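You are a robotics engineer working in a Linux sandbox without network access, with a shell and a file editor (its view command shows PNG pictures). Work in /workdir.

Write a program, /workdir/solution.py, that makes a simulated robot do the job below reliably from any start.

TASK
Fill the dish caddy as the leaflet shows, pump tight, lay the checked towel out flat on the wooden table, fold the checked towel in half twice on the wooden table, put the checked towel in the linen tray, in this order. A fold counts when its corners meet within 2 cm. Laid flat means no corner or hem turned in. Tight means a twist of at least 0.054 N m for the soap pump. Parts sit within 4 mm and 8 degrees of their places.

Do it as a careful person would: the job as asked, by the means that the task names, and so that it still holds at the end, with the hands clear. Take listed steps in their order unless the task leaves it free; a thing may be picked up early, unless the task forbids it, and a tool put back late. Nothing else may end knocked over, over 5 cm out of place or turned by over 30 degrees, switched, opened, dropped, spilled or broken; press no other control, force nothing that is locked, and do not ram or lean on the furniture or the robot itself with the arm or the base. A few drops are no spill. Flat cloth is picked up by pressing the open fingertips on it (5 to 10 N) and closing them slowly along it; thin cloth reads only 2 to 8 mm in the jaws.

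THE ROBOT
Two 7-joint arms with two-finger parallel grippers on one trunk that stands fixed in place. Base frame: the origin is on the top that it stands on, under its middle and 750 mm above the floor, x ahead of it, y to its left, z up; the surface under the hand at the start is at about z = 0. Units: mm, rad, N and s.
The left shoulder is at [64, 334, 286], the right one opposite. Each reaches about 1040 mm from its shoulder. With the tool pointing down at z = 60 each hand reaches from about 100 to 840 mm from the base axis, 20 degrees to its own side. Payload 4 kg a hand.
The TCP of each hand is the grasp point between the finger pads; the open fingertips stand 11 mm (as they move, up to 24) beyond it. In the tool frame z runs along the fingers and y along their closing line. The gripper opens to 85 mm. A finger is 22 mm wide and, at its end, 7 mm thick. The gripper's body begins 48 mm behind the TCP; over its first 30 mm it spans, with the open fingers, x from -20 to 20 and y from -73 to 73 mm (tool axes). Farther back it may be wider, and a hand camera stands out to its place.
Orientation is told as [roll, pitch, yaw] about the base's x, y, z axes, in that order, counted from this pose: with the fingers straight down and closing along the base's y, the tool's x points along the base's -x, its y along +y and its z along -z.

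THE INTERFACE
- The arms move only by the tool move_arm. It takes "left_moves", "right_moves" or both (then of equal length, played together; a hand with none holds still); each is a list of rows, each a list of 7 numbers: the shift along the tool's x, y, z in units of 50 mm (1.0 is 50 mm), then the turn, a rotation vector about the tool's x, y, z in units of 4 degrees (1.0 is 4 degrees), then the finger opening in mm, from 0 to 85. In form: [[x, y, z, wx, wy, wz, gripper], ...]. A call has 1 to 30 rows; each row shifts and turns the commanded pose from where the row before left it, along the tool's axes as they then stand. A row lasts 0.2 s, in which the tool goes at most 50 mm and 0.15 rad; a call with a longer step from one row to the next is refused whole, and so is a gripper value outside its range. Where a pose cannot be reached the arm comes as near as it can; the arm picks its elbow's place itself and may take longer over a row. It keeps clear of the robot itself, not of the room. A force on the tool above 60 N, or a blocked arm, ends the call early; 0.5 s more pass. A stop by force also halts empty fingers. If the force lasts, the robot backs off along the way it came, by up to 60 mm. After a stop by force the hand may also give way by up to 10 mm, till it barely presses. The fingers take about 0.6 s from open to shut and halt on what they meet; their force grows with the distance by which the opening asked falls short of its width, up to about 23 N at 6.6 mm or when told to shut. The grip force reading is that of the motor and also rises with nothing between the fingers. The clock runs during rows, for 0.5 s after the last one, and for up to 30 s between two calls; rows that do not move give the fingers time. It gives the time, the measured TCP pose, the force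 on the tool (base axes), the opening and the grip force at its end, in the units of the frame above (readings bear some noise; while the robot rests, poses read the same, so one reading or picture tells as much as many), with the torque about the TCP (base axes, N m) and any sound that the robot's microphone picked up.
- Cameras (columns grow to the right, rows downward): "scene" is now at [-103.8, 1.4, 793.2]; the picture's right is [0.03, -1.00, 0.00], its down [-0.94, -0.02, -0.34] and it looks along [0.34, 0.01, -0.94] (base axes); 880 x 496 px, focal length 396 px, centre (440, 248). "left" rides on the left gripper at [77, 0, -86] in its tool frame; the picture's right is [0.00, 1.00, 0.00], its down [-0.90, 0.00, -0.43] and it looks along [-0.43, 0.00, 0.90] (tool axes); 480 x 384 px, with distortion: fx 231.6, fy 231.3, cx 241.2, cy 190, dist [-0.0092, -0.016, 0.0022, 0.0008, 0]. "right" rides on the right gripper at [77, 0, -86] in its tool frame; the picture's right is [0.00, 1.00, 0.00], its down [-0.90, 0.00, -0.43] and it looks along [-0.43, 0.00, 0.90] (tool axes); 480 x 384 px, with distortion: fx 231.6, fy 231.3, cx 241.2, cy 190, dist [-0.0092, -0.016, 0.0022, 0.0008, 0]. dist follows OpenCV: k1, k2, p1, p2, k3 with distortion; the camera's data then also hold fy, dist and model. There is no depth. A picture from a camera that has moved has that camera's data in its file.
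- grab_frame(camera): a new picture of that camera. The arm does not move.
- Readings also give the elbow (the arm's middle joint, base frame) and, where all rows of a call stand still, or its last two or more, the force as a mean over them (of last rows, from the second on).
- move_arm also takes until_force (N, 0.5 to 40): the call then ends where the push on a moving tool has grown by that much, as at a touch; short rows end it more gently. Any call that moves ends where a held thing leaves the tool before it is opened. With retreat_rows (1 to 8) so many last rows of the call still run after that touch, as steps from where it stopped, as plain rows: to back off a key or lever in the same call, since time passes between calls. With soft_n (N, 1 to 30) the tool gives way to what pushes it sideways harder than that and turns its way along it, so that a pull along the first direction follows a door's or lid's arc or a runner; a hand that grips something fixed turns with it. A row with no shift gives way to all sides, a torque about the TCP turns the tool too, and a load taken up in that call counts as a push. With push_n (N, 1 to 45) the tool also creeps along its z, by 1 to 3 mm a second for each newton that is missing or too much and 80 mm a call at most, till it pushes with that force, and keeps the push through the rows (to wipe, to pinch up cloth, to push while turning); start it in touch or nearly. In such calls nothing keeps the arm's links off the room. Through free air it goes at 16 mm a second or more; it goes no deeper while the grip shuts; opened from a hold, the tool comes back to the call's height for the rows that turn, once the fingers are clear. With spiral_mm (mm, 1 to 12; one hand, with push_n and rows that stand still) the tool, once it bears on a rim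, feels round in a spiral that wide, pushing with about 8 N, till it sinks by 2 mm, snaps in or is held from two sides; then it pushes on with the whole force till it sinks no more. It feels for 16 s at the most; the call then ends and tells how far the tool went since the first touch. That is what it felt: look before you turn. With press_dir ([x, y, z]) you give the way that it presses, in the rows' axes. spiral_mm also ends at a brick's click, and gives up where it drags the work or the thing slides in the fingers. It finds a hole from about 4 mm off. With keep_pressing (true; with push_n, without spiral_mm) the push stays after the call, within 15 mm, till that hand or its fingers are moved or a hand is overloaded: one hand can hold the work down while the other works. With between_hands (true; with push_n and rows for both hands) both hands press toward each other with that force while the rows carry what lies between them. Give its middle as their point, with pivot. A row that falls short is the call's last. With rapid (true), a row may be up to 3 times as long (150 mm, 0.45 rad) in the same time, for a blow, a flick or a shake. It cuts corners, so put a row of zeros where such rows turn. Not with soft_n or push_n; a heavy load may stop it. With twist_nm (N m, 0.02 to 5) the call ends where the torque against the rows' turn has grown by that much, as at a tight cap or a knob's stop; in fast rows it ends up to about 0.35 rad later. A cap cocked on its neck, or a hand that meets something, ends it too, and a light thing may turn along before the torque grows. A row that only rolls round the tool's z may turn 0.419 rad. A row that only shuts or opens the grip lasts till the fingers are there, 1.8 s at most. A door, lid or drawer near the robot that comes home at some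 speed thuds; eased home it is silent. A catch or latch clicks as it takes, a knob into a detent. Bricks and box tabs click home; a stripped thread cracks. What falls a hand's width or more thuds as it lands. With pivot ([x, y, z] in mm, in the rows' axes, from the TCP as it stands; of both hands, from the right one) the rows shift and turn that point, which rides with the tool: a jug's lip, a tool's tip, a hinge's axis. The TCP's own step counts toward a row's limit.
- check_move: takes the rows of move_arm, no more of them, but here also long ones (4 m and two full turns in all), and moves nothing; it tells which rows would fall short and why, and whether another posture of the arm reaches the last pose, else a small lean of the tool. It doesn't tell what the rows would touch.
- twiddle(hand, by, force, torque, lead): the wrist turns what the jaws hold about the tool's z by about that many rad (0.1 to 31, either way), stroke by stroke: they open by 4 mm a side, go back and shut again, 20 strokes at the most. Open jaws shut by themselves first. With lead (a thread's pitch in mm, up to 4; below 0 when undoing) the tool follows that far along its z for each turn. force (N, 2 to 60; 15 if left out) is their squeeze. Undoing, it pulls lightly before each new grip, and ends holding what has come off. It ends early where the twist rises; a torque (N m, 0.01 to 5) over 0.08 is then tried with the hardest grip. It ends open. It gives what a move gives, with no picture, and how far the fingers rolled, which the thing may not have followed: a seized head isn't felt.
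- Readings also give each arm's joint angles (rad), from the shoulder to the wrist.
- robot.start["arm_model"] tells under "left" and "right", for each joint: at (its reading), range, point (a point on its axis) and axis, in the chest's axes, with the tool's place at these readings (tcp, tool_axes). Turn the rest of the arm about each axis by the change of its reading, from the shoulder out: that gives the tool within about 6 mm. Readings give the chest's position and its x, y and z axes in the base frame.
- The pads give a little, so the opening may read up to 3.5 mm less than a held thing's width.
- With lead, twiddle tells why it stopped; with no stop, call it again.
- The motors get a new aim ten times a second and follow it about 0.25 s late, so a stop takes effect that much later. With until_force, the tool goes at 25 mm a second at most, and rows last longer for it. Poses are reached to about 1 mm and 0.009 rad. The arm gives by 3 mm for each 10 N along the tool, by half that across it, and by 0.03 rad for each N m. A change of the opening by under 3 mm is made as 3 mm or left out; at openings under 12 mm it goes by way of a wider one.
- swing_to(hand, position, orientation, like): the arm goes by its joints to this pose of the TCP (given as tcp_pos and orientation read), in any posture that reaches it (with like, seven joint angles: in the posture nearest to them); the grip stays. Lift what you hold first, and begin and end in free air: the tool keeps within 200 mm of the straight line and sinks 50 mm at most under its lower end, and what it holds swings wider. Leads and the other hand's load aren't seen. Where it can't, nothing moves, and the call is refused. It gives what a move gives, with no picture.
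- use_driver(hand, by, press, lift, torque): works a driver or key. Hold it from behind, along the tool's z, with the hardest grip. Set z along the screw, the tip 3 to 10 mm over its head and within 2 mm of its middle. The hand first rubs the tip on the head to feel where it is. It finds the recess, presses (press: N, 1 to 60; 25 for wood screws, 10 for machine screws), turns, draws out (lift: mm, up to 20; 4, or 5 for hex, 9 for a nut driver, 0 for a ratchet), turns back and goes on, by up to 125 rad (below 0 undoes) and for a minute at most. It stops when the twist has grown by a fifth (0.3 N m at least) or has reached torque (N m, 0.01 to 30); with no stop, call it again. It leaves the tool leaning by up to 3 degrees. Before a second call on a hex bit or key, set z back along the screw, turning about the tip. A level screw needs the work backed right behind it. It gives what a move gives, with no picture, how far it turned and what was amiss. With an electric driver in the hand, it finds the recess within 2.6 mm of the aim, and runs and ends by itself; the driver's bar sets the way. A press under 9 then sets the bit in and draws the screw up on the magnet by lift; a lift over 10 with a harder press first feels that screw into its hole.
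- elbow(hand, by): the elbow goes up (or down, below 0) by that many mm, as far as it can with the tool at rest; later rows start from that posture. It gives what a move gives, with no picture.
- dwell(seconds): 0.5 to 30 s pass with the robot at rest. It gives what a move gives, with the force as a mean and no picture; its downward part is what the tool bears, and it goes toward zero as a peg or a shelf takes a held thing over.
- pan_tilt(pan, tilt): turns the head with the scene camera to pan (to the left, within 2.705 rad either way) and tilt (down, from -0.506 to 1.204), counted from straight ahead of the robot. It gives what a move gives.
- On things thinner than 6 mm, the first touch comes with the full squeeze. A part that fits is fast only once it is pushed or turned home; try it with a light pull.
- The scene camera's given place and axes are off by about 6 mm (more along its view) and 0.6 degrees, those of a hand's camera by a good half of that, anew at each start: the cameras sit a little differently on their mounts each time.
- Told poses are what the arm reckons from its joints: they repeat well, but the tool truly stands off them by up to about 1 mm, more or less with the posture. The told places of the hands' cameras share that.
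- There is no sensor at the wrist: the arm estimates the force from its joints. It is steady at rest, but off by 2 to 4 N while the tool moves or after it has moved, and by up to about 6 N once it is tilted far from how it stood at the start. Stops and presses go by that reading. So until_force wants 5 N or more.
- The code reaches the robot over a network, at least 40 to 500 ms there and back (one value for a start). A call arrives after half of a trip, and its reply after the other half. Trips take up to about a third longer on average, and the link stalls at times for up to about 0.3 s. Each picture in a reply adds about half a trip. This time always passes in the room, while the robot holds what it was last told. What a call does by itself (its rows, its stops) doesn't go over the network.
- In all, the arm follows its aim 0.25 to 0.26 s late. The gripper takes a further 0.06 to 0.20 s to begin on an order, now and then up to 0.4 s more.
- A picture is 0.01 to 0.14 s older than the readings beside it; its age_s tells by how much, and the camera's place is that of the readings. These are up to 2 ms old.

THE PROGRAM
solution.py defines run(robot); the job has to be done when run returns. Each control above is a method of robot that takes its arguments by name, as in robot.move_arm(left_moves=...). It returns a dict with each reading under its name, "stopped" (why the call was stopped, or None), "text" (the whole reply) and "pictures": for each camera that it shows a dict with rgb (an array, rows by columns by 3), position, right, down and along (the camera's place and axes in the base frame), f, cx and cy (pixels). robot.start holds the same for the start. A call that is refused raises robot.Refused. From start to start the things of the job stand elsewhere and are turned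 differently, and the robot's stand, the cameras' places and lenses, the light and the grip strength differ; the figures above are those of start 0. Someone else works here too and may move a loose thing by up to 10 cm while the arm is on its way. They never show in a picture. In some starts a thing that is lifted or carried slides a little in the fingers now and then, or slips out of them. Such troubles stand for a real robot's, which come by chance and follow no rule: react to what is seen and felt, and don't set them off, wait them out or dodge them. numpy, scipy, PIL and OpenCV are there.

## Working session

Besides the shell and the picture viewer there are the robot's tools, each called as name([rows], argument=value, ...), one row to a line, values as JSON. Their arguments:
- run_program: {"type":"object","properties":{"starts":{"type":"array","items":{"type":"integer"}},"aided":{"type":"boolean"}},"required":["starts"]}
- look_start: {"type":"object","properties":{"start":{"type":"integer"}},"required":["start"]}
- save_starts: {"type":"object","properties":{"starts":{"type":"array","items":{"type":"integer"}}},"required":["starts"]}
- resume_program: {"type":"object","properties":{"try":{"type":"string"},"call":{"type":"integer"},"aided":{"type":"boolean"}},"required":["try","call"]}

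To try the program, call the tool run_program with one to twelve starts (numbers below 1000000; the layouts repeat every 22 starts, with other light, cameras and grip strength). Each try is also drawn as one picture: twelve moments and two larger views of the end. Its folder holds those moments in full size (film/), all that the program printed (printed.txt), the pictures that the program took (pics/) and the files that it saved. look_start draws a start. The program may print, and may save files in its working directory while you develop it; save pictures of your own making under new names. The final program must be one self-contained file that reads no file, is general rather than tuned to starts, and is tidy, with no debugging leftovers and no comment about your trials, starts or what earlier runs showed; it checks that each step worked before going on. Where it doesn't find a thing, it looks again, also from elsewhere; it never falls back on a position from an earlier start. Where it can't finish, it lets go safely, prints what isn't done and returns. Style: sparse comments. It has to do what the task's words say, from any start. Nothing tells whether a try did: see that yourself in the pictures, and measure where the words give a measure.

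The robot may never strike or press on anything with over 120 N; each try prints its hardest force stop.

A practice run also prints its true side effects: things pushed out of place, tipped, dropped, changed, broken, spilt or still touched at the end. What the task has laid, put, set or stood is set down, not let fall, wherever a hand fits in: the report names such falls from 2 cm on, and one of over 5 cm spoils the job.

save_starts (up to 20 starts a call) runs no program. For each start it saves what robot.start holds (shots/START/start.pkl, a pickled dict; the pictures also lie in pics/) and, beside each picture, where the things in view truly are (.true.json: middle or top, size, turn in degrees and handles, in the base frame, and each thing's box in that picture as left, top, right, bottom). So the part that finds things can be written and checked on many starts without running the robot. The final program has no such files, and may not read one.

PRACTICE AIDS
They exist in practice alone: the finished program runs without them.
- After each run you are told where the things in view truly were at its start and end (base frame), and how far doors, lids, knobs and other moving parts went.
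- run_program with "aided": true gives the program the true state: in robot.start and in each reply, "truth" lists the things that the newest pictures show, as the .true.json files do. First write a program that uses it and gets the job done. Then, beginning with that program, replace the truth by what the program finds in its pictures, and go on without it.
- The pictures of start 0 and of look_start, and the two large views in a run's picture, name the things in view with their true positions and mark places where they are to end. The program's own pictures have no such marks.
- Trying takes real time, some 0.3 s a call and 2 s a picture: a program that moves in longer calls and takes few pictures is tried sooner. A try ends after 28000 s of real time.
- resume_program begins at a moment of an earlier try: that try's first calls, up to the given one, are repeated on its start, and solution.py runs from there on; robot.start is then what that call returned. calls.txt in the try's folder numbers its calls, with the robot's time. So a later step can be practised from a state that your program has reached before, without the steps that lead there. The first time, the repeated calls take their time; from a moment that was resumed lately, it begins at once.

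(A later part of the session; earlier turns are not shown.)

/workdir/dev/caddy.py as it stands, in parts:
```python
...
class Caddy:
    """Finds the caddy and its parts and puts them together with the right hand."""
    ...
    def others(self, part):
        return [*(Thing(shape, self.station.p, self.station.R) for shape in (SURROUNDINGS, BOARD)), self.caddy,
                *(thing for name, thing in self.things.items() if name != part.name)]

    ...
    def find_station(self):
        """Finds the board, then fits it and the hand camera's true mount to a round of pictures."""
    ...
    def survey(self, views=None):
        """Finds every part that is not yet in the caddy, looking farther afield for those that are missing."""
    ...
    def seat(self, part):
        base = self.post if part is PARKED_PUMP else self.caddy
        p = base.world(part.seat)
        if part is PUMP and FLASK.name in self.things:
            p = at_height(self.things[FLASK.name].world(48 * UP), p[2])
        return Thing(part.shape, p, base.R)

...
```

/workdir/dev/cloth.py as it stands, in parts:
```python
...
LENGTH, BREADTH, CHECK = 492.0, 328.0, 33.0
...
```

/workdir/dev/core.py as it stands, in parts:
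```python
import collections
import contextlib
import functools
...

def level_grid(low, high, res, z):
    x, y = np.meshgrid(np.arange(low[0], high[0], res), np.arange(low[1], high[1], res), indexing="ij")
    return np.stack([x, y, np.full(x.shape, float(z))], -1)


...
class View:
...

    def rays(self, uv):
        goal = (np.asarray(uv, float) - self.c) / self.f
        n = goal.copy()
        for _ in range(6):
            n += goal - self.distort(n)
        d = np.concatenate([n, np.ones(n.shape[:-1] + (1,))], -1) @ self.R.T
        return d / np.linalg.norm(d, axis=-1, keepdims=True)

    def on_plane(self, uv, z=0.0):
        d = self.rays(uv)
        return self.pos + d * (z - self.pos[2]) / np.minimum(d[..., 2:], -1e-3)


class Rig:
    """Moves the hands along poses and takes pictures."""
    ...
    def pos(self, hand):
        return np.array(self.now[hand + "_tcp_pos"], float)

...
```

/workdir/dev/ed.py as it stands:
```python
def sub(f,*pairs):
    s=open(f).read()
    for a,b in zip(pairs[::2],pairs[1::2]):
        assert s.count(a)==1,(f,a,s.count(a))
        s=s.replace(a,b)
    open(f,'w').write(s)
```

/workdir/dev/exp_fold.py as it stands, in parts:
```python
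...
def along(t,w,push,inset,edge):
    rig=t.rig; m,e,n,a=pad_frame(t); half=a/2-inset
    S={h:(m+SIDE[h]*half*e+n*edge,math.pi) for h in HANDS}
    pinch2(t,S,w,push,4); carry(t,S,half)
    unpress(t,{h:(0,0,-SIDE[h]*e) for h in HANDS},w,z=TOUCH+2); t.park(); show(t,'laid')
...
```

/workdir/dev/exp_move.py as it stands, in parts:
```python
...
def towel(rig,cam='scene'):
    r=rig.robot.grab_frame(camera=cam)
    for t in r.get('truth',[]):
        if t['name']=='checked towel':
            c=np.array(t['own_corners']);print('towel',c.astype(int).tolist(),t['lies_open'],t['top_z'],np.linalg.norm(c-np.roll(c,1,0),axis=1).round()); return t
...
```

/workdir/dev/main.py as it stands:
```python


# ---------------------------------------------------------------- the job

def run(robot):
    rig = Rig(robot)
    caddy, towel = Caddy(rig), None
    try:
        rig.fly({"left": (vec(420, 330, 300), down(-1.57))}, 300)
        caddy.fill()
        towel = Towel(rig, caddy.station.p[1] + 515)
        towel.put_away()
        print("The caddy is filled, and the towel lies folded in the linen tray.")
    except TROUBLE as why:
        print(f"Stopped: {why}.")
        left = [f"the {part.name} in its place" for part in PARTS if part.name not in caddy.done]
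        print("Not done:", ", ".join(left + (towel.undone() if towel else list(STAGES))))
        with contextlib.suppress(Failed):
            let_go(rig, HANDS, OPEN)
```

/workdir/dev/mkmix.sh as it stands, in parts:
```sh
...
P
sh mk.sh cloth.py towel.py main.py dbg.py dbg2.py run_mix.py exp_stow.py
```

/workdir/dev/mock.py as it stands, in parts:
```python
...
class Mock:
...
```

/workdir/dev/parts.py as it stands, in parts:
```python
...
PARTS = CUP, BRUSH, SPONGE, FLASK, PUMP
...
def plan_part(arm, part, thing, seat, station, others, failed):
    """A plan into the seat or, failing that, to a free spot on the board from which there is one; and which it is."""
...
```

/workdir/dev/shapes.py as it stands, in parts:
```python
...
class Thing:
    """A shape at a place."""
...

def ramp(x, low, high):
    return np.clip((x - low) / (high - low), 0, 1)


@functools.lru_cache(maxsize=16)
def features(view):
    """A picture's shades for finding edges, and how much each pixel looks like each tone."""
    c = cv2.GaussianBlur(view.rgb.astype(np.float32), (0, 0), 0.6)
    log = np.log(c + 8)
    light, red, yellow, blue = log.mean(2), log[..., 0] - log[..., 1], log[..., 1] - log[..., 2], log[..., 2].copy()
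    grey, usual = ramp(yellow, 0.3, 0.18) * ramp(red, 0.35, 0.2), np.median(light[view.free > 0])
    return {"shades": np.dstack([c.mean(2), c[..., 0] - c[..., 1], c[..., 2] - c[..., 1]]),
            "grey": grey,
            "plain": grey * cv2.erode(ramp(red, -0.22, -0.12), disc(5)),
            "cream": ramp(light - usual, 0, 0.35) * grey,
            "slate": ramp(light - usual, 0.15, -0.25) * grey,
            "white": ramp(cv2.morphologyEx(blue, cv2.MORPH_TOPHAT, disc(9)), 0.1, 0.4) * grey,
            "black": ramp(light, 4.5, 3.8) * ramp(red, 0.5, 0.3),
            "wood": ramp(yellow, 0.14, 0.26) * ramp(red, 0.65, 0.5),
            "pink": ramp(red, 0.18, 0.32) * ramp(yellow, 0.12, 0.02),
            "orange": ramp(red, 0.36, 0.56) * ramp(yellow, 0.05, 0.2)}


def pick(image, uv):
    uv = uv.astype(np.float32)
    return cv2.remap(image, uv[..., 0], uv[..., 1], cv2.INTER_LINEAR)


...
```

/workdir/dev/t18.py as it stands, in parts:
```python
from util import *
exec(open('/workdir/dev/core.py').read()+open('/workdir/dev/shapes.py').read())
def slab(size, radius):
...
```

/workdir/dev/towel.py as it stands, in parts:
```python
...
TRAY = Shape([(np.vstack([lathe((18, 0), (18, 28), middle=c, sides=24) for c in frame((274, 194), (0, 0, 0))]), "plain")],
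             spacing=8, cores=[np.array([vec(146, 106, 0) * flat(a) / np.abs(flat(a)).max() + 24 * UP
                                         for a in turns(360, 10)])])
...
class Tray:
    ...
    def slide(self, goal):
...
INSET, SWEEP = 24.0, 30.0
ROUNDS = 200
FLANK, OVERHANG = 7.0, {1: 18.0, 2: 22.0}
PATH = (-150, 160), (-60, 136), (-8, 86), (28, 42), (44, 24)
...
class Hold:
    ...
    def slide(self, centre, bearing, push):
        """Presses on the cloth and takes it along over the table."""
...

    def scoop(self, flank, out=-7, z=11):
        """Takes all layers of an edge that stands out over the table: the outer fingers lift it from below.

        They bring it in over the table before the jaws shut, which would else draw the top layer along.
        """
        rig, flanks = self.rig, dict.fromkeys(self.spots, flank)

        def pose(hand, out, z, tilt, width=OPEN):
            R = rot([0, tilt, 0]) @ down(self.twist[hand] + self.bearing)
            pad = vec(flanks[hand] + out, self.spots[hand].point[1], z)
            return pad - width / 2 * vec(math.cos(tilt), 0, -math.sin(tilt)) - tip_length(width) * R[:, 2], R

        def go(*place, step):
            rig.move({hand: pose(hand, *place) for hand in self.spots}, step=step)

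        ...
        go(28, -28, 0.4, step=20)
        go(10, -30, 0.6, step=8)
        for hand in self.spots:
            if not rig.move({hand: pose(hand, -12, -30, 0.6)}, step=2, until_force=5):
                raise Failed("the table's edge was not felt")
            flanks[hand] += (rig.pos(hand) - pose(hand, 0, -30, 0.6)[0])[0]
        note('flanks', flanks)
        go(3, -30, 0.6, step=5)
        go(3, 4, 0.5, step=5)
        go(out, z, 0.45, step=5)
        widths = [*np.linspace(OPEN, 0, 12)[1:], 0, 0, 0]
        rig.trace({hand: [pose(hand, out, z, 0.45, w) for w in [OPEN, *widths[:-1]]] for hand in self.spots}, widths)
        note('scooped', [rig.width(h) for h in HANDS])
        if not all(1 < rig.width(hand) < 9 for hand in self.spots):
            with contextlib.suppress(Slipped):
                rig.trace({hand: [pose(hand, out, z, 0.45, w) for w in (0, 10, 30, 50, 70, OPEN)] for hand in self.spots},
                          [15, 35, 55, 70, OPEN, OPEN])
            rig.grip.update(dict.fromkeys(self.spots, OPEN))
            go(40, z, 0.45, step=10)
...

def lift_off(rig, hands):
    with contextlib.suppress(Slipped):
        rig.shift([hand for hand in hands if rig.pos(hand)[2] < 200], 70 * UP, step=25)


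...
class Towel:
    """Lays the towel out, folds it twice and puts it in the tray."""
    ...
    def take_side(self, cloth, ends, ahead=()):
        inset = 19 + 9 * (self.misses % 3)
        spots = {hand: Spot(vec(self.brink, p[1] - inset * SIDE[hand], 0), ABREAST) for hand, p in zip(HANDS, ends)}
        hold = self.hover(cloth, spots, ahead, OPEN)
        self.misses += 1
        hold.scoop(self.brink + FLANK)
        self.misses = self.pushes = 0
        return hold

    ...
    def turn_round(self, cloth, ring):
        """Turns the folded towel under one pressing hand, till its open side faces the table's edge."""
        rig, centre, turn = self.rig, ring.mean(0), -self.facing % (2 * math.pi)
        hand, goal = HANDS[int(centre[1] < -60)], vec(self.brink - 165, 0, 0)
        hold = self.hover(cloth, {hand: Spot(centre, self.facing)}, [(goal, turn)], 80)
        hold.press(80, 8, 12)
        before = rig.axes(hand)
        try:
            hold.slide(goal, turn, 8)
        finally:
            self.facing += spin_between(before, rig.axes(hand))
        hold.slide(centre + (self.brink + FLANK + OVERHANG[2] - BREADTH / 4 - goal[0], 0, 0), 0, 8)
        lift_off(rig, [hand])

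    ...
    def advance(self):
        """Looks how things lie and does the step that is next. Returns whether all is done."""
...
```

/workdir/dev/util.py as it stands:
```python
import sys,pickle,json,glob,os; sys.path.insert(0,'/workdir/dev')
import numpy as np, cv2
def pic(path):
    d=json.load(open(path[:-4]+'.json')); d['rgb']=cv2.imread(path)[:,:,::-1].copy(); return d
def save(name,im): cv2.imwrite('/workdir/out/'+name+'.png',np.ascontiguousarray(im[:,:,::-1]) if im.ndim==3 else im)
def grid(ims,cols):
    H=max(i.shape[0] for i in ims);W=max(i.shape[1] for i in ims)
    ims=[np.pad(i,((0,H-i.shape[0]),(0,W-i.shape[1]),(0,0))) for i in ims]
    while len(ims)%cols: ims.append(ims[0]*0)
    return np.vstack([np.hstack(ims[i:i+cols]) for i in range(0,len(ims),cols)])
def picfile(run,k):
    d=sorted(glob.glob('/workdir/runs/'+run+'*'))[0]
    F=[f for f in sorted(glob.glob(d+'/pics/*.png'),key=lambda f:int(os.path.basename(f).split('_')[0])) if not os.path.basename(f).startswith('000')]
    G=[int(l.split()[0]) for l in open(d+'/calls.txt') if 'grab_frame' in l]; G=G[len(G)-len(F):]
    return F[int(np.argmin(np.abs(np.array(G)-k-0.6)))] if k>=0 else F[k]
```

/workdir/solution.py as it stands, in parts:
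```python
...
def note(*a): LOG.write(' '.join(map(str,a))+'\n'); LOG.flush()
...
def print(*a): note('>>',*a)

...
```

```bash
cd /workdir/dev; cp towel.py towel_v10.py; cp core.py core_v2.py; cp shapes.py shapes_v1.py; cat ed.py; cat > e_.py <<'E'
from ed import sub
import re
sub('towel.py','''    def scoop(self, flank, out=-7, z=11):
        """Takes all layers of an edge that stands out over the table: the outer fingers lift it from below.

        They bring it in over the table before the jaws shut, which would else draw the top layer along.
        """
''','''    def scoop(self, flank, out, z):
        """Takes all layers of an edge that stands out over the table: the outer fingers lift it from below.

        The jaws shut with these fingers so far out from the table's flank and so high over its top.
        """
''','''        go(3, 4, 0.5, step=5)
        go(out, z, 0.45, step=5)
''','''        if out < 0:
            go(3, 4, 0.5, step=5)
        go(out, z, 0.45, step=5)
''','hold.scoop(self.brink + FLANK)','hold.scoop(self.brink + FLANK, *SCOOP[self.folds])',
'FLANK, OVERHANG = 7.0, {1: 18.0, 2: 22.0}','FLANK, OVERHANG, SCOOP = 7.0, {1: 18.0, 2: 22.0}, {1: (3, 4), 2: (-7, 11)}',
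'''        hold.slide(centre + (self.brink + FLANK + OVERHANG[2] - BREADTH / 4 - goal[0], 0, 0), 0, 8)
''','',
'''def lift_off(rig, hands):
    with contextlib.suppress(Slipped):''','''def lift_off(rig, hands):
    with contextlib.suppress(Slipped, Short):''',
'ROUNDS = 200','ROUNDS = 120')
s=open('shapes.py').read()
a=s.index('def ramp('); b=s.index('@functools.lru_cache(maxsize=16)'); c=s.index('def pick(')
ramp=s[a:b]; feat=s[b:c]
s=s[:a]+s[c:]
s=s.replace('features(view)','view.features'); open('shapes.py','w').write(s)
feat=feat.replace('@functools.lru_cache(maxsize=16)','@functools.cached_property').replace('features(view)','features(self)').replace('view.','self.').replace("A picture's shades","The shades")
feat=''.join(('    '+l if l.strip() else l) for l in feat.rstrip('\n').splitlines(True))+'\n'
sub('core.py','def level_grid(',ramp+'def level_grid(','''        return self.pos + d * (z - self.pos[2]) / np.minimum(d[..., 2:], -1e-3)
''','''        return self.pos + d * (z - self.pos[2]) / np.minimum(d[..., 2:], -1e-3)

'''+feat)
E
python3 e_.py; grep -n "features(\|lru_cache\|on_plane\|\.rays(\|\.tool\b" core.py shapes.py parts.py caddy.py cloth.py towel.py; sed -n '/def scoop/,/def carry/p' ../runs/102_start29/solution.py | sed -n 10,28p; cat parts.py
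```

```text
def sub(f,*pairs):
    s=open(f).read()
    for a,b in zip(pairs[::2],pairs[1::2]):
        assert s.count(a)==1,(f,a,s.count(a))
        s=s.replace(a,b)
    open(f,'w').write(s)
core.py:189:        self.tool = None
core.py:207:        self.tool = p, R
core.py:239:    def on_plane(self, uv, z=0.0):
core.py:240:        d = self.rays(uv)
core.py:244:    def features(self):
parts.py:92:@functools.lru_cache(maxsize=None)
parts.py:161:    @functools.lru_cache(maxsize=None)
parts.py:199:    onward = functools.lru_cache(maxsize=None)(lambda end: picks(part.grasps, both_ways(end), others))
        def go(*place, step):
            rig.move({hand: pose(hand, *place) for hand in self.spots}, step=step)

        go(40, 45, 0.3, step=30)
        go(28, -28, 0.4, step=20)
        go(10, -30, 0.6, step=8)
        for hand in self.spots:
            if not rig.move({hand: pose(hand, -12, -30, 0.6)}, step=2, until_force=5):
                raise Failed("the table's edge was not felt")
            flanks[hand] += (rig.pos(hand) - pose(hand, 0, -30, 0.6)[0])[0]
        note('flanks', flanks)
        go(3, -30, 0.6, step=5)
        go(3, 4, 0.45, step=5)
        widths = [*np.linspace(OPEN, 0, 12)[1:], 0, 0, 0]
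        rig.trace({hand: [pose(hand, 3, 4, 0.45, w) for w in [OPEN, *widths[:-1]]] for hand in self.spots}, widths)
        for tilt in (0.15, 0.6, 0.0):
            # The loop of a crease can prop the jaws open; gripped at another slant, it lies down.
            propped = [hand for hand in self.spots if rig.width(hand) > 8]
            if propped:


# ---------------------------------------------------------------- the caddy and its parts

def turns(period, step):
    return np.radians(np.arange(0, period, step))


def tipped(degrees, roll=0):
    return rot([0, math.radians(degrees), 0]) @ rz(math.radians(roll))


RING, SLOT, POCKET = vec(0, -64.5, 14), vec(0, -4.3, 14), vec(0, 67.9, 14)
FLOORS = (0, 8)
HOLE = vec(130, 75, 70)
BOARD_SOLIDS = [(box((320, 220, 8), (105.4, 0, 4)), "grey"), (box((24, 24, 62), HOLE - 31 * UP), "grey")]
POST = Shape(BOARD_SOLIDS[1:], [lathe((3.5, 0), middle=HOLE, sides=12)], spacing=2)
CADDY_SOLIDS = [(box((78, 126.5, 28), (0, 35.75, 22)), "cream"), (box((78, 71.5, 6), (0, -63.25, 11)), "cream"),
                (lathe((32.3, 0), (32.3, 13.8), middle=RING), "cream")]
OPENINGS = [frame((67, 31), SLOT + 22 * UP), frame((48.2, 48.2), POCKET + 22 * UP), lathe((28.3, 13.8), middle=RING)]
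BOARD, CADDY, STATION = Shape(BOARD_SOLIDS), Shape(CADDY_SOLIDS, OPENINGS), Shape(BOARD_SOLIDS + CADDY_SOLIDS, OPENINGS)
# What stands round the board: the leaflet behind the caddy, the wall and the table.
SURROUNDINGS = Shape([(np.vstack([box((250, 520, 0), (-190, -90, 0)), box((60, 520, 0), (-240, -90, 280))]), None),
                      (box((900, 20, 900), (100, -365, 450)), None), (box((1200, 1200, 20), (100, 0, -10)), None)],
                     spacing=500)


Grasp = collections.namedtuple("Grasp", "p R width rank")


def grasps(sides, holds, leans=range(-60, 61, 10)):
    """Tool poses in a part's frame, from (heading, width there) and (height between the pads, tips beyond it)."""
    return [Grasp(height * UP + (beyond - tip_length(width)) * R[:, 2], R, width, rank)
            for yaw, width in sides for lean in leans for R in [down(yaw, math.radians(lean))]
            for rank, (height, beyond) in enumerate(holds)]


def all_round(width, step=15):
    return [(a, width) for a in turns(360, step)]


# rests: (axes, turns about the vertical, heights of the floor); rims: how far above its seat it may catch;
# alike: turns that leave a seated part the same; shoves: more grasps, for moving it to where there is room.
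# gropes: where to feel for the opening, as mm across and along the jaws' line and a swing about that line.
RINGS = [(0, 0), (0, 0), (1.3, 0), (-1.3, 0), (0, 1.2), (0, -1.2), (0, 0), (2.5, 0), (-2.5, 0), (1.2, 1.2), (-1.2, -1.2),
         (-1.2, 1.2), (1.2, -1.2), (0, 0), (3.7, 0), (-3.7, 0), (0, 2.4), (0, -2.4)]
SWINGS = [(0, along, 0.014 * k) for along, n in ((0, 6), (0.8, 3), (-0.8, 3)) for k in sorted(range(-n, n + 1), key=abs)]
Part = collections.namedtuple("Part", "name shape rests seat rims alike grasps shoves gropes", defaults=[RINGS])
ROUND = [rz(a) for a in turns(360, 15)]
SQUARE = [rz(a) for a in turns(360, 90)]
LYING = (-105, -90, 90, 105)
CUP = Part(
    "drip cup", Shape([(lathe((27.2, -15), (27.7, 15.4)), "grey")], [lathe((25.3, 15.4))]),
    [(tipped(0), [0], FLOORS), (tipped(15), turns(360, 45), [0]), (tipped(90), turns(360, 15), FLOORS)],
    RING + 15 * UP, [14], ROUND, grasps(all_round(55), [(8, 5), (12, 2)]), grasps(all_round(55), [(0, 8)], LYING))
BRUSH = Part(
    "palm brush", Shape([(lathe((21.2, -33), (21.2, -10.5)), "wood"), (lathe((22, -10.5), (22, 0)), "wood"),
                         (lathe((9.5, 0), (15.6, 14), (16, 27), (10, 33)), "wood")]),
    [(tipped(0), [0], FLOORS), (tipped(19), turns(360, 30), [0]), (tipped(90), turns(360, 15), FLOORS)],
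    RING + 37 * UP, [26], ROUND, grasps(all_round(32), [(21, 11), (21, 6)]), grasps(all_round(44), [(-8, 8)], LYING))
SPONGE_SIZE = vec(63.6, 27.6, 51.4)
SPONGE_SIDES = list(zip(turns(360, 90), (28, 64, 28, 64)))
SPONGE = Part(
    "sponge", Shape([(pillow(SPONGE_SIZE, 3.5), "pink")]),
    [(tipped(*t), turns(180, 10), FLOORS) for t in ((0, 0), (90, 0), (90, 90))] +
    [(tipped(*t), turns(360, 12), [0]) for t in ((14, 90), (10, 0))],
    SLOT + 26 * UP, [22], SQUARE[::2], grasps(SPONGE_SIDES, [(12, 11), (14, 4)]),
    grasps(SPONGE_SIDES, [(0, 7), (14, 7)], LYING) +
    [g._replace(p=R @ g.p, R=R @ g.R) for g in grasps(all_round(52, 180), [(0, 7)], [0])
     for R in (rot([math.pi / 2, 0, 0]), rot([-math.pi / 2, 0, 0]))], [(0, 0), (0, 0)])
FLASK = Part(
    "flask", Shape([(pillow((45.8, 45.8, 80), 4, (0, 0, -8.5)), "orange"), (lathe((11, 31.5), (11, 48.2)), "orange")],
                   [lathe((7, 48.2))]),
    [(tipped(0), turns(90, 10), FLOORS), (tipped(12), turns(360, 15), [0]), (tipped(90), turns(360, 10), FLOORS)],
    POCKET + 48.5 * UP, [22], SQUARE, grasps(all_round(46, 90), [(12, 14), (16, 8)]),
    grasps(all_round(46, 90), [(-8, 10), (12, 10), (-28, 10)], LYING) + grasps(all_round(22, 30), [(41, 6)], [0]))
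PUMP_TOP = [lathe((14.7, -8.8), (14.7, 8.8), sides=20), lathe((4.2, 8.8), (4.2, 25.3), sides=12),
            lathe((8.6, 25.3), (8.6, 34.7), sides=16), box((24, 6, 6), (20, 0, 31))]
STANDING_PUMP = Shape([(solid, "slate") for solid in PUMP_TOP])
PUMP = Part(
    "pump", Shape([*((solid, "black") for solid in PUMP_TOP), (lathe((2.7, -68.5), (2.7, -8.8), sides=12), "white")]),
    [(tipped(t, roll), turns(360, 8), FLOORS) for t in (80, 92, 113) for roll in (-70, 70)] +
    [(tipped(90, 180), turns(360, 8), FLOORS)],
    POCKET + 100 * UP, [65, 6], [rz(-0.07)], grasps(all_round(30, 10), [(0, 7), (0, 4)], (0, 20, 30, 40, 50, 60)),
    grasps(all_round(30, 10), [(0, 6), (-8, 6), (8, 6)], (-115, -90, -70, 70, 90, 115)) +
    grasps(all_round(5, 10), [(-23, 6), (-33, 6), (-45, 6), (-58, 6)], (-115, -90, 90, 115)))
# A lying pump is first stood in the post on the board, to be taken from above.
PARKED_PUMP = PUMP._replace(seat=HOLE + 8.8 * UP, rims=[60], alike=ROUND, gropes=SWINGS)
PARTS = CUP, BRUSH, SPONGE, FLASK, PUMP


@functools.lru_cache(maxsize=None)
def hand_cloud(width):
    """Points on the fingers, palm, camera and wrist."""
    fine = [Shape([(block, None)], spacing=5 if i < 2 else 9).point for i, block in enumerate(hand_blocks(width))]
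    camera = Shape([(box((62, 50, 50), (69, 0, -98)), None)], spacing=9).point
    wrist = lathe(*((44 if z > -170 else 52, z) for z in range(-95, -360, -22)), sides=16)
    return np.vstack([*fine, camera, wrist])


def room(points, things, enough=20.0):
    """The least distance from these points to these things."""
    least = enough
    for thing in things:
        low, high = thing.shape.corners.min(0) - enough, thing.shape.corners.max(0) + enough
        own = thing.own(points)
        near = np.all((own > low) & (own < high), 1)
        if near.any():
            least = min(least, float(thing.distance(points[near]).min()))
    return least


def hand_room(p, R, widths, things, backs=(20, 45)):
    """The room round a hand that comes along its fingers to this pose, and opens or shuts there."""
    stages = [(0, w) for w in widths] + [(back, max(widths)) for back in backs]
    return room(np.vstack([p + (hand_cloud(w) - back * UP) @ R.T for back, w in stages]), things)


def eye(target, yaw, distance, slant=0.0):
    """The tool's pose that shows the target in the clear part of its picture, `slant` off the vertical."""
    R = down(yaw, slant - 0.18)
    return target - distance * (flat(yaw) * math.sin(slant) - UP * math.cos(slant)) - R @ LENS, R


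def strain(R, gap):
    """What a tool pose costs: by its slant and its lack of room."""
    slant = 1 + R[2, 2]
    return slant + 4 * slant ** 2 + 4 * R[2, 1] ** 2 + 3 * math.exp(-gap / 2.5)


def awkward(arm, p, R):
    """A cost for leaning the hand so that the wrist comes round the shoulder, where the elbow sinks."""
    return 3 * max(R[:, 2] @ flat(heading(p - arm.point[0])), 0) + 2 * max(R[1, 2], 0) * (p[0] < 330)


def picks(choices, starts, others, failed=()):
    """The grasps that have room: (cost, room to loose things, start, grasp, opening). Failed tool axes are avoided."""
    found = []
    for start, grasp in itertools.product(starts, choices):
        p, R = start.world(grasp.p), start.R @ grasp.R
        if R[2, 2] > -0.4 or abs(R[2, 1]) > 0.3 or room(p + hand_cloud(grasp.width + 5) @ R.T, [start]) < 1:
            continue
        fails = sum(R[:, 2] @ F[:, 2] > 0.96 and abs(R[:, 1] @ F[:, 1]) > 0.93 for F in failed)
        for opening, cost in ((grasp.width + 18, 0), (grasp.width + 9, 0.4)):
            fixed, loose = (hand_room(p, R, (grasp.width, opening), things, (17, 35, 52, 70))
                            for things in (others[:2], others[2:]))
            if min(fixed, loose) > 1.5 + 3 * max(fails - 1, 0):
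                cost += strain(R, min(fixed, loose)) + 0.3 * grasp.rank + (grasp.width < 29) + 1.5 * fails
                found.append((cost, loose, start, grasp, opening))
                break
    return found


def plan(arm, found, ends, others, margin=0.0):
    """The best of these picks to bring a part to one of the ends: (start, grasp, opening, end), or None."""
    options = [(cost + strain(S, 20) + 0.08 * abs(spin_between(start.R @ grasp.R, S)) + 4 * max(S[2, 0], 0),
                start, grasp, opening, end)
               for cost, gap, start, grasp, opening in found if gap > margin
               for end in ends for S in [end.R @ grasp.R] if S[2, 2] < -0.45 and S[2, 0] < 0.45]

    @functools.lru_cache(maxsize=None)
    def reaches(*pose):
        p, R = vec(*pose[:3]), np.reshape(pose[3:], (3, 3))
        return all(arm.solve(p + offset, R)[1] > 0.07 for offset in (0, 70 * UP, -70 * R[:, 2]))

    best = math.inf, None
    for cost, start, grasp, opening, end in sorted(options, key=lambda o: o[0]):
        if cost > best[0] - 0.3:
            break
        poses = [(thing.world(grasp.p), thing.R @ grasp.R) for thing in (start, end)]
        if all(reaches(*p.round(), *R.round(3).flat) for p, R in poses):
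            gap = hand_room(*poses[1], (grasp.width, grasp.width + 10), others)
            cost += 1.5 * math.exp(-gap / 2.5) + sum(awkward(arm, *pose) for pose in poses)
            if gap > 1.5 and cost < best[0]:
                best = cost, (start, grasp, opening, end)
    return best[1]


def plan_part(arm, part, thing, seat, station, others, failed):
    """A plan into the seat or, failing that, to a free spot on the board from which there is one; and which it is."""
    def both_ways(t):
        return [t, Thing(t.shape, t.p, t.R @ tipped(180))] if part is SPONGE else [t]

    seats = [Thing(part.shape, seat.p, seat.R @ turn) for turn in part.alike]
    found = picks(part.grasps, both_ways(thing), others, failed)
    direct = plan(arm, found, seats, others)
    # Gripped at a slant, the sponge shifts in the jaws; it is first stood upright.
    slanted = direct and part is SPONGE and direct[1].R[2, 2] > -0.9
    if direct and not slanted and (len(failed) < 3 or part is PUMP):
        return direct, True
    found += picks(part.shoves, both_ways(thing), others, failed)
    axis, tilt = thing.R[:, 2], thing.tilt()
    level = rz(-heading(axis)) @ rot(-unit(np.cross(UP, axis)) * wrap(tilt, math.pi / 2)) @ thing.R
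    spots = [station.world((x, y, 8)) for x in (200, 160, 120) for y in (-70, -42, -14, 15)]
    spots = sorted((s for s in spots if norm((s - thing.p)[:2]) > 20), key=lambda s: -room(s[None] + 20 * UP, others[3:], 110))
    ends = [Thing(part.shape, spot - UP * (part.shape.corners @ R[2]).min(), R)
            for rest in [np.eye(3)] * (part is SPONGE) + [level]
            for spot in spots[:4] for yaw in (0.7, 1.2, -1.4, 2.4, -2.4, 0, 3.1) for R in [rz(yaw) @ rest]]
    onward = functools.lru_cache(maxsize=None)(lambda end: picks(part.grasps, both_ways(end), others))
    ends = [end for end in ends if room(end.world(part.shape.point), others[3:]) > 10]
    for margin, end in itertools.product((11, 5, 0), ends):
        shove = plan(arm, found, [end], others, margin)
        if shove and plan(arm, onward(end), seats, others, margin):
            return shove, False
    last_resort = direct or plan(arm, found, ends, others)
    if last_resort:
        return last_resort, bool(direct)
    failed.clear()
    raise Failed(f"there is no room to take the {part.name}")
```

```bash
cd /workdir/dev; cat > e_.py <<'E'
from ed import sub
s=open('core.py').read()
a=s.index('    def rays('); b=s.index('    @functools.cached_property')
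open('rays_old.txt','w').write(s[a:b])
open('core.py','w').write(s[:a]+s[b:])
sub('core.py','        self.tool = None\n','','        self.tool = p, R\n','',
'import collections\n','"""Fills the dish caddy, then lays the checked towel flat, folds it twice and puts it in the linen tray."""\nimport collections\n')
E
python3 e_.py
cat > mkfinal.sh <<'E'
cd /workdir/dev; cat core.py shapes.py parts.py caddy.py cloth.py towel.py main.py | grep -v '^ *note(' > ../solution.py
python3 -m pyflakes ../solution.py 2>/dev/null | head; python3 -c "import ast;ast.parse(open('../solution.py').read())"
E
sh mkfinal.sh; cd ..; wc -l solution.py; grep -n "note\|truth\|open(" solution.py; python3 - <<'E'
import ast,re,collections
s=open('/workdir/solution.py').read(); t=ast.parse(s)
words=collections.Counter(re.findall(r'[A-Za-z_]\w*',s))
for n in ast.walk(t):
    if isinstance(n,(ast.FunctionDef,ast.ClassDef)) and words[n.name]<2: print('unused def',n.name)
    if isinstance(n,ast.Name) and isinstance(n.ctx,ast.Store) and words[n.id]<2: print('unused name',n.id)
    if isinstance(n,ast.Attribute) and isinstance(n.ctx,ast.Store) and len(re.findall(r'\.'+n.attr+r'\b',s))<2: print('unused attr',n.attr)
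import builtins
defined={n.id for n in ast.walk(t) if isinstance(n,ast.Name) and isinstance(n.ctx,ast.Store)}|{n.name for n in ast.walk(t) if isinstance(n,(ast.FunctionDef,ast.ClassDef,ast.ExceptHandler)) }|{a.arg for n in ast.walk(t) if isinstance(n,ast.arguments) for a in n.args+[n.vararg,n.kwarg]+n.kwonlyargs if a}|{(a.asname or a.name) for n in ast.walk(t) if isinstance(n,(ast.Import,ast.ImportFrom)) for a in n.names}
print('undefined',{n.id for n in ast.walk(t) if isinstance(n,ast.Name) and n.id not in defined and not hasattr(builtins,n.id)})
print(max(map(len,s.split('\n'))))
E
grep -n "#" solution.py | grep -v "# ----"
```

```text
2219 solution.py
undefined set()
129
33:# A picture that shows too little ends in one of the other errors; the step is then tried again as well.
672:# What stands round the board: the leaflet behind the caddy, the wall and the table.
692:# rests: (axes, turns about the vertical, heights of the floor); rims: how far above its seat it may catch;
693:# alike: turns that leave a seated part the same; shoves: more grasps, for moving it to where there is room.
694:# gropes: where to feel for the opening, as mm across and along the jaws' line and a swing about that line.
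737:# A lying pump is first stood in the post on the board, to be taken from above.
837:    # Gripped at a slant, the sponge shifts in the jaws; it is first stood upright.
2014:                # That hem curls under as it lands: spreading by the other one turns the towel over.
```

```bash
cd /workdir/dev; cat > t42.py <<'E'
from mock import *
import mock,time,glob,re,resource
mock.note=print
def rss(): return resource.getrusage(resource.RUSAGE_SELF).ru_maxrss//1024
print('base',rss())
pics=sorted(glob.glob('/workdir/runs/110_start25/pics/*_right.png'))
pics=[p[9:-4] for p in pics if not p.split('/')[-1].startswith('000')]
rig=Rig(Mock(pics,25)); c=Caddy(rig); c.survey(c.find_station()); print({k:(t.p.round(),round(t.score,2)) for k,t in c.things.items()},rss())
for part in PARTS[:4]:
    plan_part(c.arm,part,c.things[part.name],c.seat(part),c.station,c.others(part),[])
print('plan',rss())
for n in ('spread','lay_out','draw_out','smooth','skim','iron_corners','fold_once','push_out','fold_again','turn_round','stow'):
    def w(n=n,f=getattr(Towel,n)):
        def g(s,*a): print('>>',n); return f(s,*a)
        setattr(Towel,n,g)
    w()
def go(run,k,**st):
    rig=Rig(Mock([picfile(run,k)[9:]])); t=Towel(rig,-45); t.brink=566; t.tray.home=Thing(TRAY,(382,102,0)); t.__dict__.update(st)
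    try: t.advance()
    except Failed as e: print('FAILED',e)
for k in (290,307,350,476,493): go('110_start25',k)
go('110_start25',514,ironed=1); go('110_start25',543,folds=1,ironed=1,spans=[328,328]); go('110_start25',558,folds=1,ironed=1,spans=[334,334],pushes=3)
go('110_start25',592,folds=2,ironed=1,spans=[164,164],facing=math.pi); go('110_start25',629,folds=2,ironed=1,spans=[164,164],facing=0,pushes=3)
print(rss())
E
python3 t42.py 2>&1 | tail -40
```

```text
base 91
Traceback (most recent call last):
  File "/workdir/dev/t42.py", line 8, in <module>
    rig=Rig(Mock(pics,25)); c=Caddy(rig); c.survey(c.find_station()); print({k:(t.p.round(),round(t.score,2)) for k,t in c.things.items()},rss())
                                                   ~~~~~~~~~~~~~~^^
  File "<string>", line 909, in find_station
  File "<string>", line 289, in look
  File "/workdir/dev/mock.py", line 13, in grab_frame
    r={}; r['pictures']={camera:pic('/workdir/'+s.pics[min(s.i,len(s.pics)-1)])}; s.i+=1; return r
                                ~~~^^^^^^^^^^^^^^^^^^^^^^^^^^^^^^^^^^^^^^^^^^^^
  File "/workdir/dev/util.py", line 4, in pic
    d=json.load(open(path[:-4]+'.json')); d['rgb']=cv2.imread(path)[:,:,::-1].copy(); return d
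                ~~~~^^^^^^^^^^^^^^^^^^^
FileNotFoundError: [Errno 2] No such file or directory: '/workdir/runs/110_start25/pics/009_r.json'
```

```bash
cd /workdir/dev; sed -i 's/pics=\[p\[9:-4\] for/pics=[p[9:] for/' t42.py; python3 t42.py 2>&1 | tail -40
```

```text
base 91
{'flask': (array([ 346., -551.,   56.]), 0.57), 'sponge': (array([ 383., -665.,   35.]), 0.64), 'pump': (array([ 347., -467.,   24.]), 0.46), 'drip cup': (array([ 534., -580.,   22.]), 0.53), 'palm brush': (array([ 490., -469.,   40.]), 0.57)} 196
plan 196
   swing left
>> draw_out
   swing left
>> spread
   swing left
>> spread
   swing left
>> lay_out
   swing left
>> iron_corners
   swing left
>> fold_once
   swing left
>> push_out
   swing left
>> fold_again
FAILED the table's edge was not felt
   swing left
>> turn_round
   swing left
196
```

```bash
cd /workdir; cp solution.py dev/final_B.py; md5sum solution.py
```

```text
bcbb63d00d2e2670814693da9b96f6ab  solution.py
```

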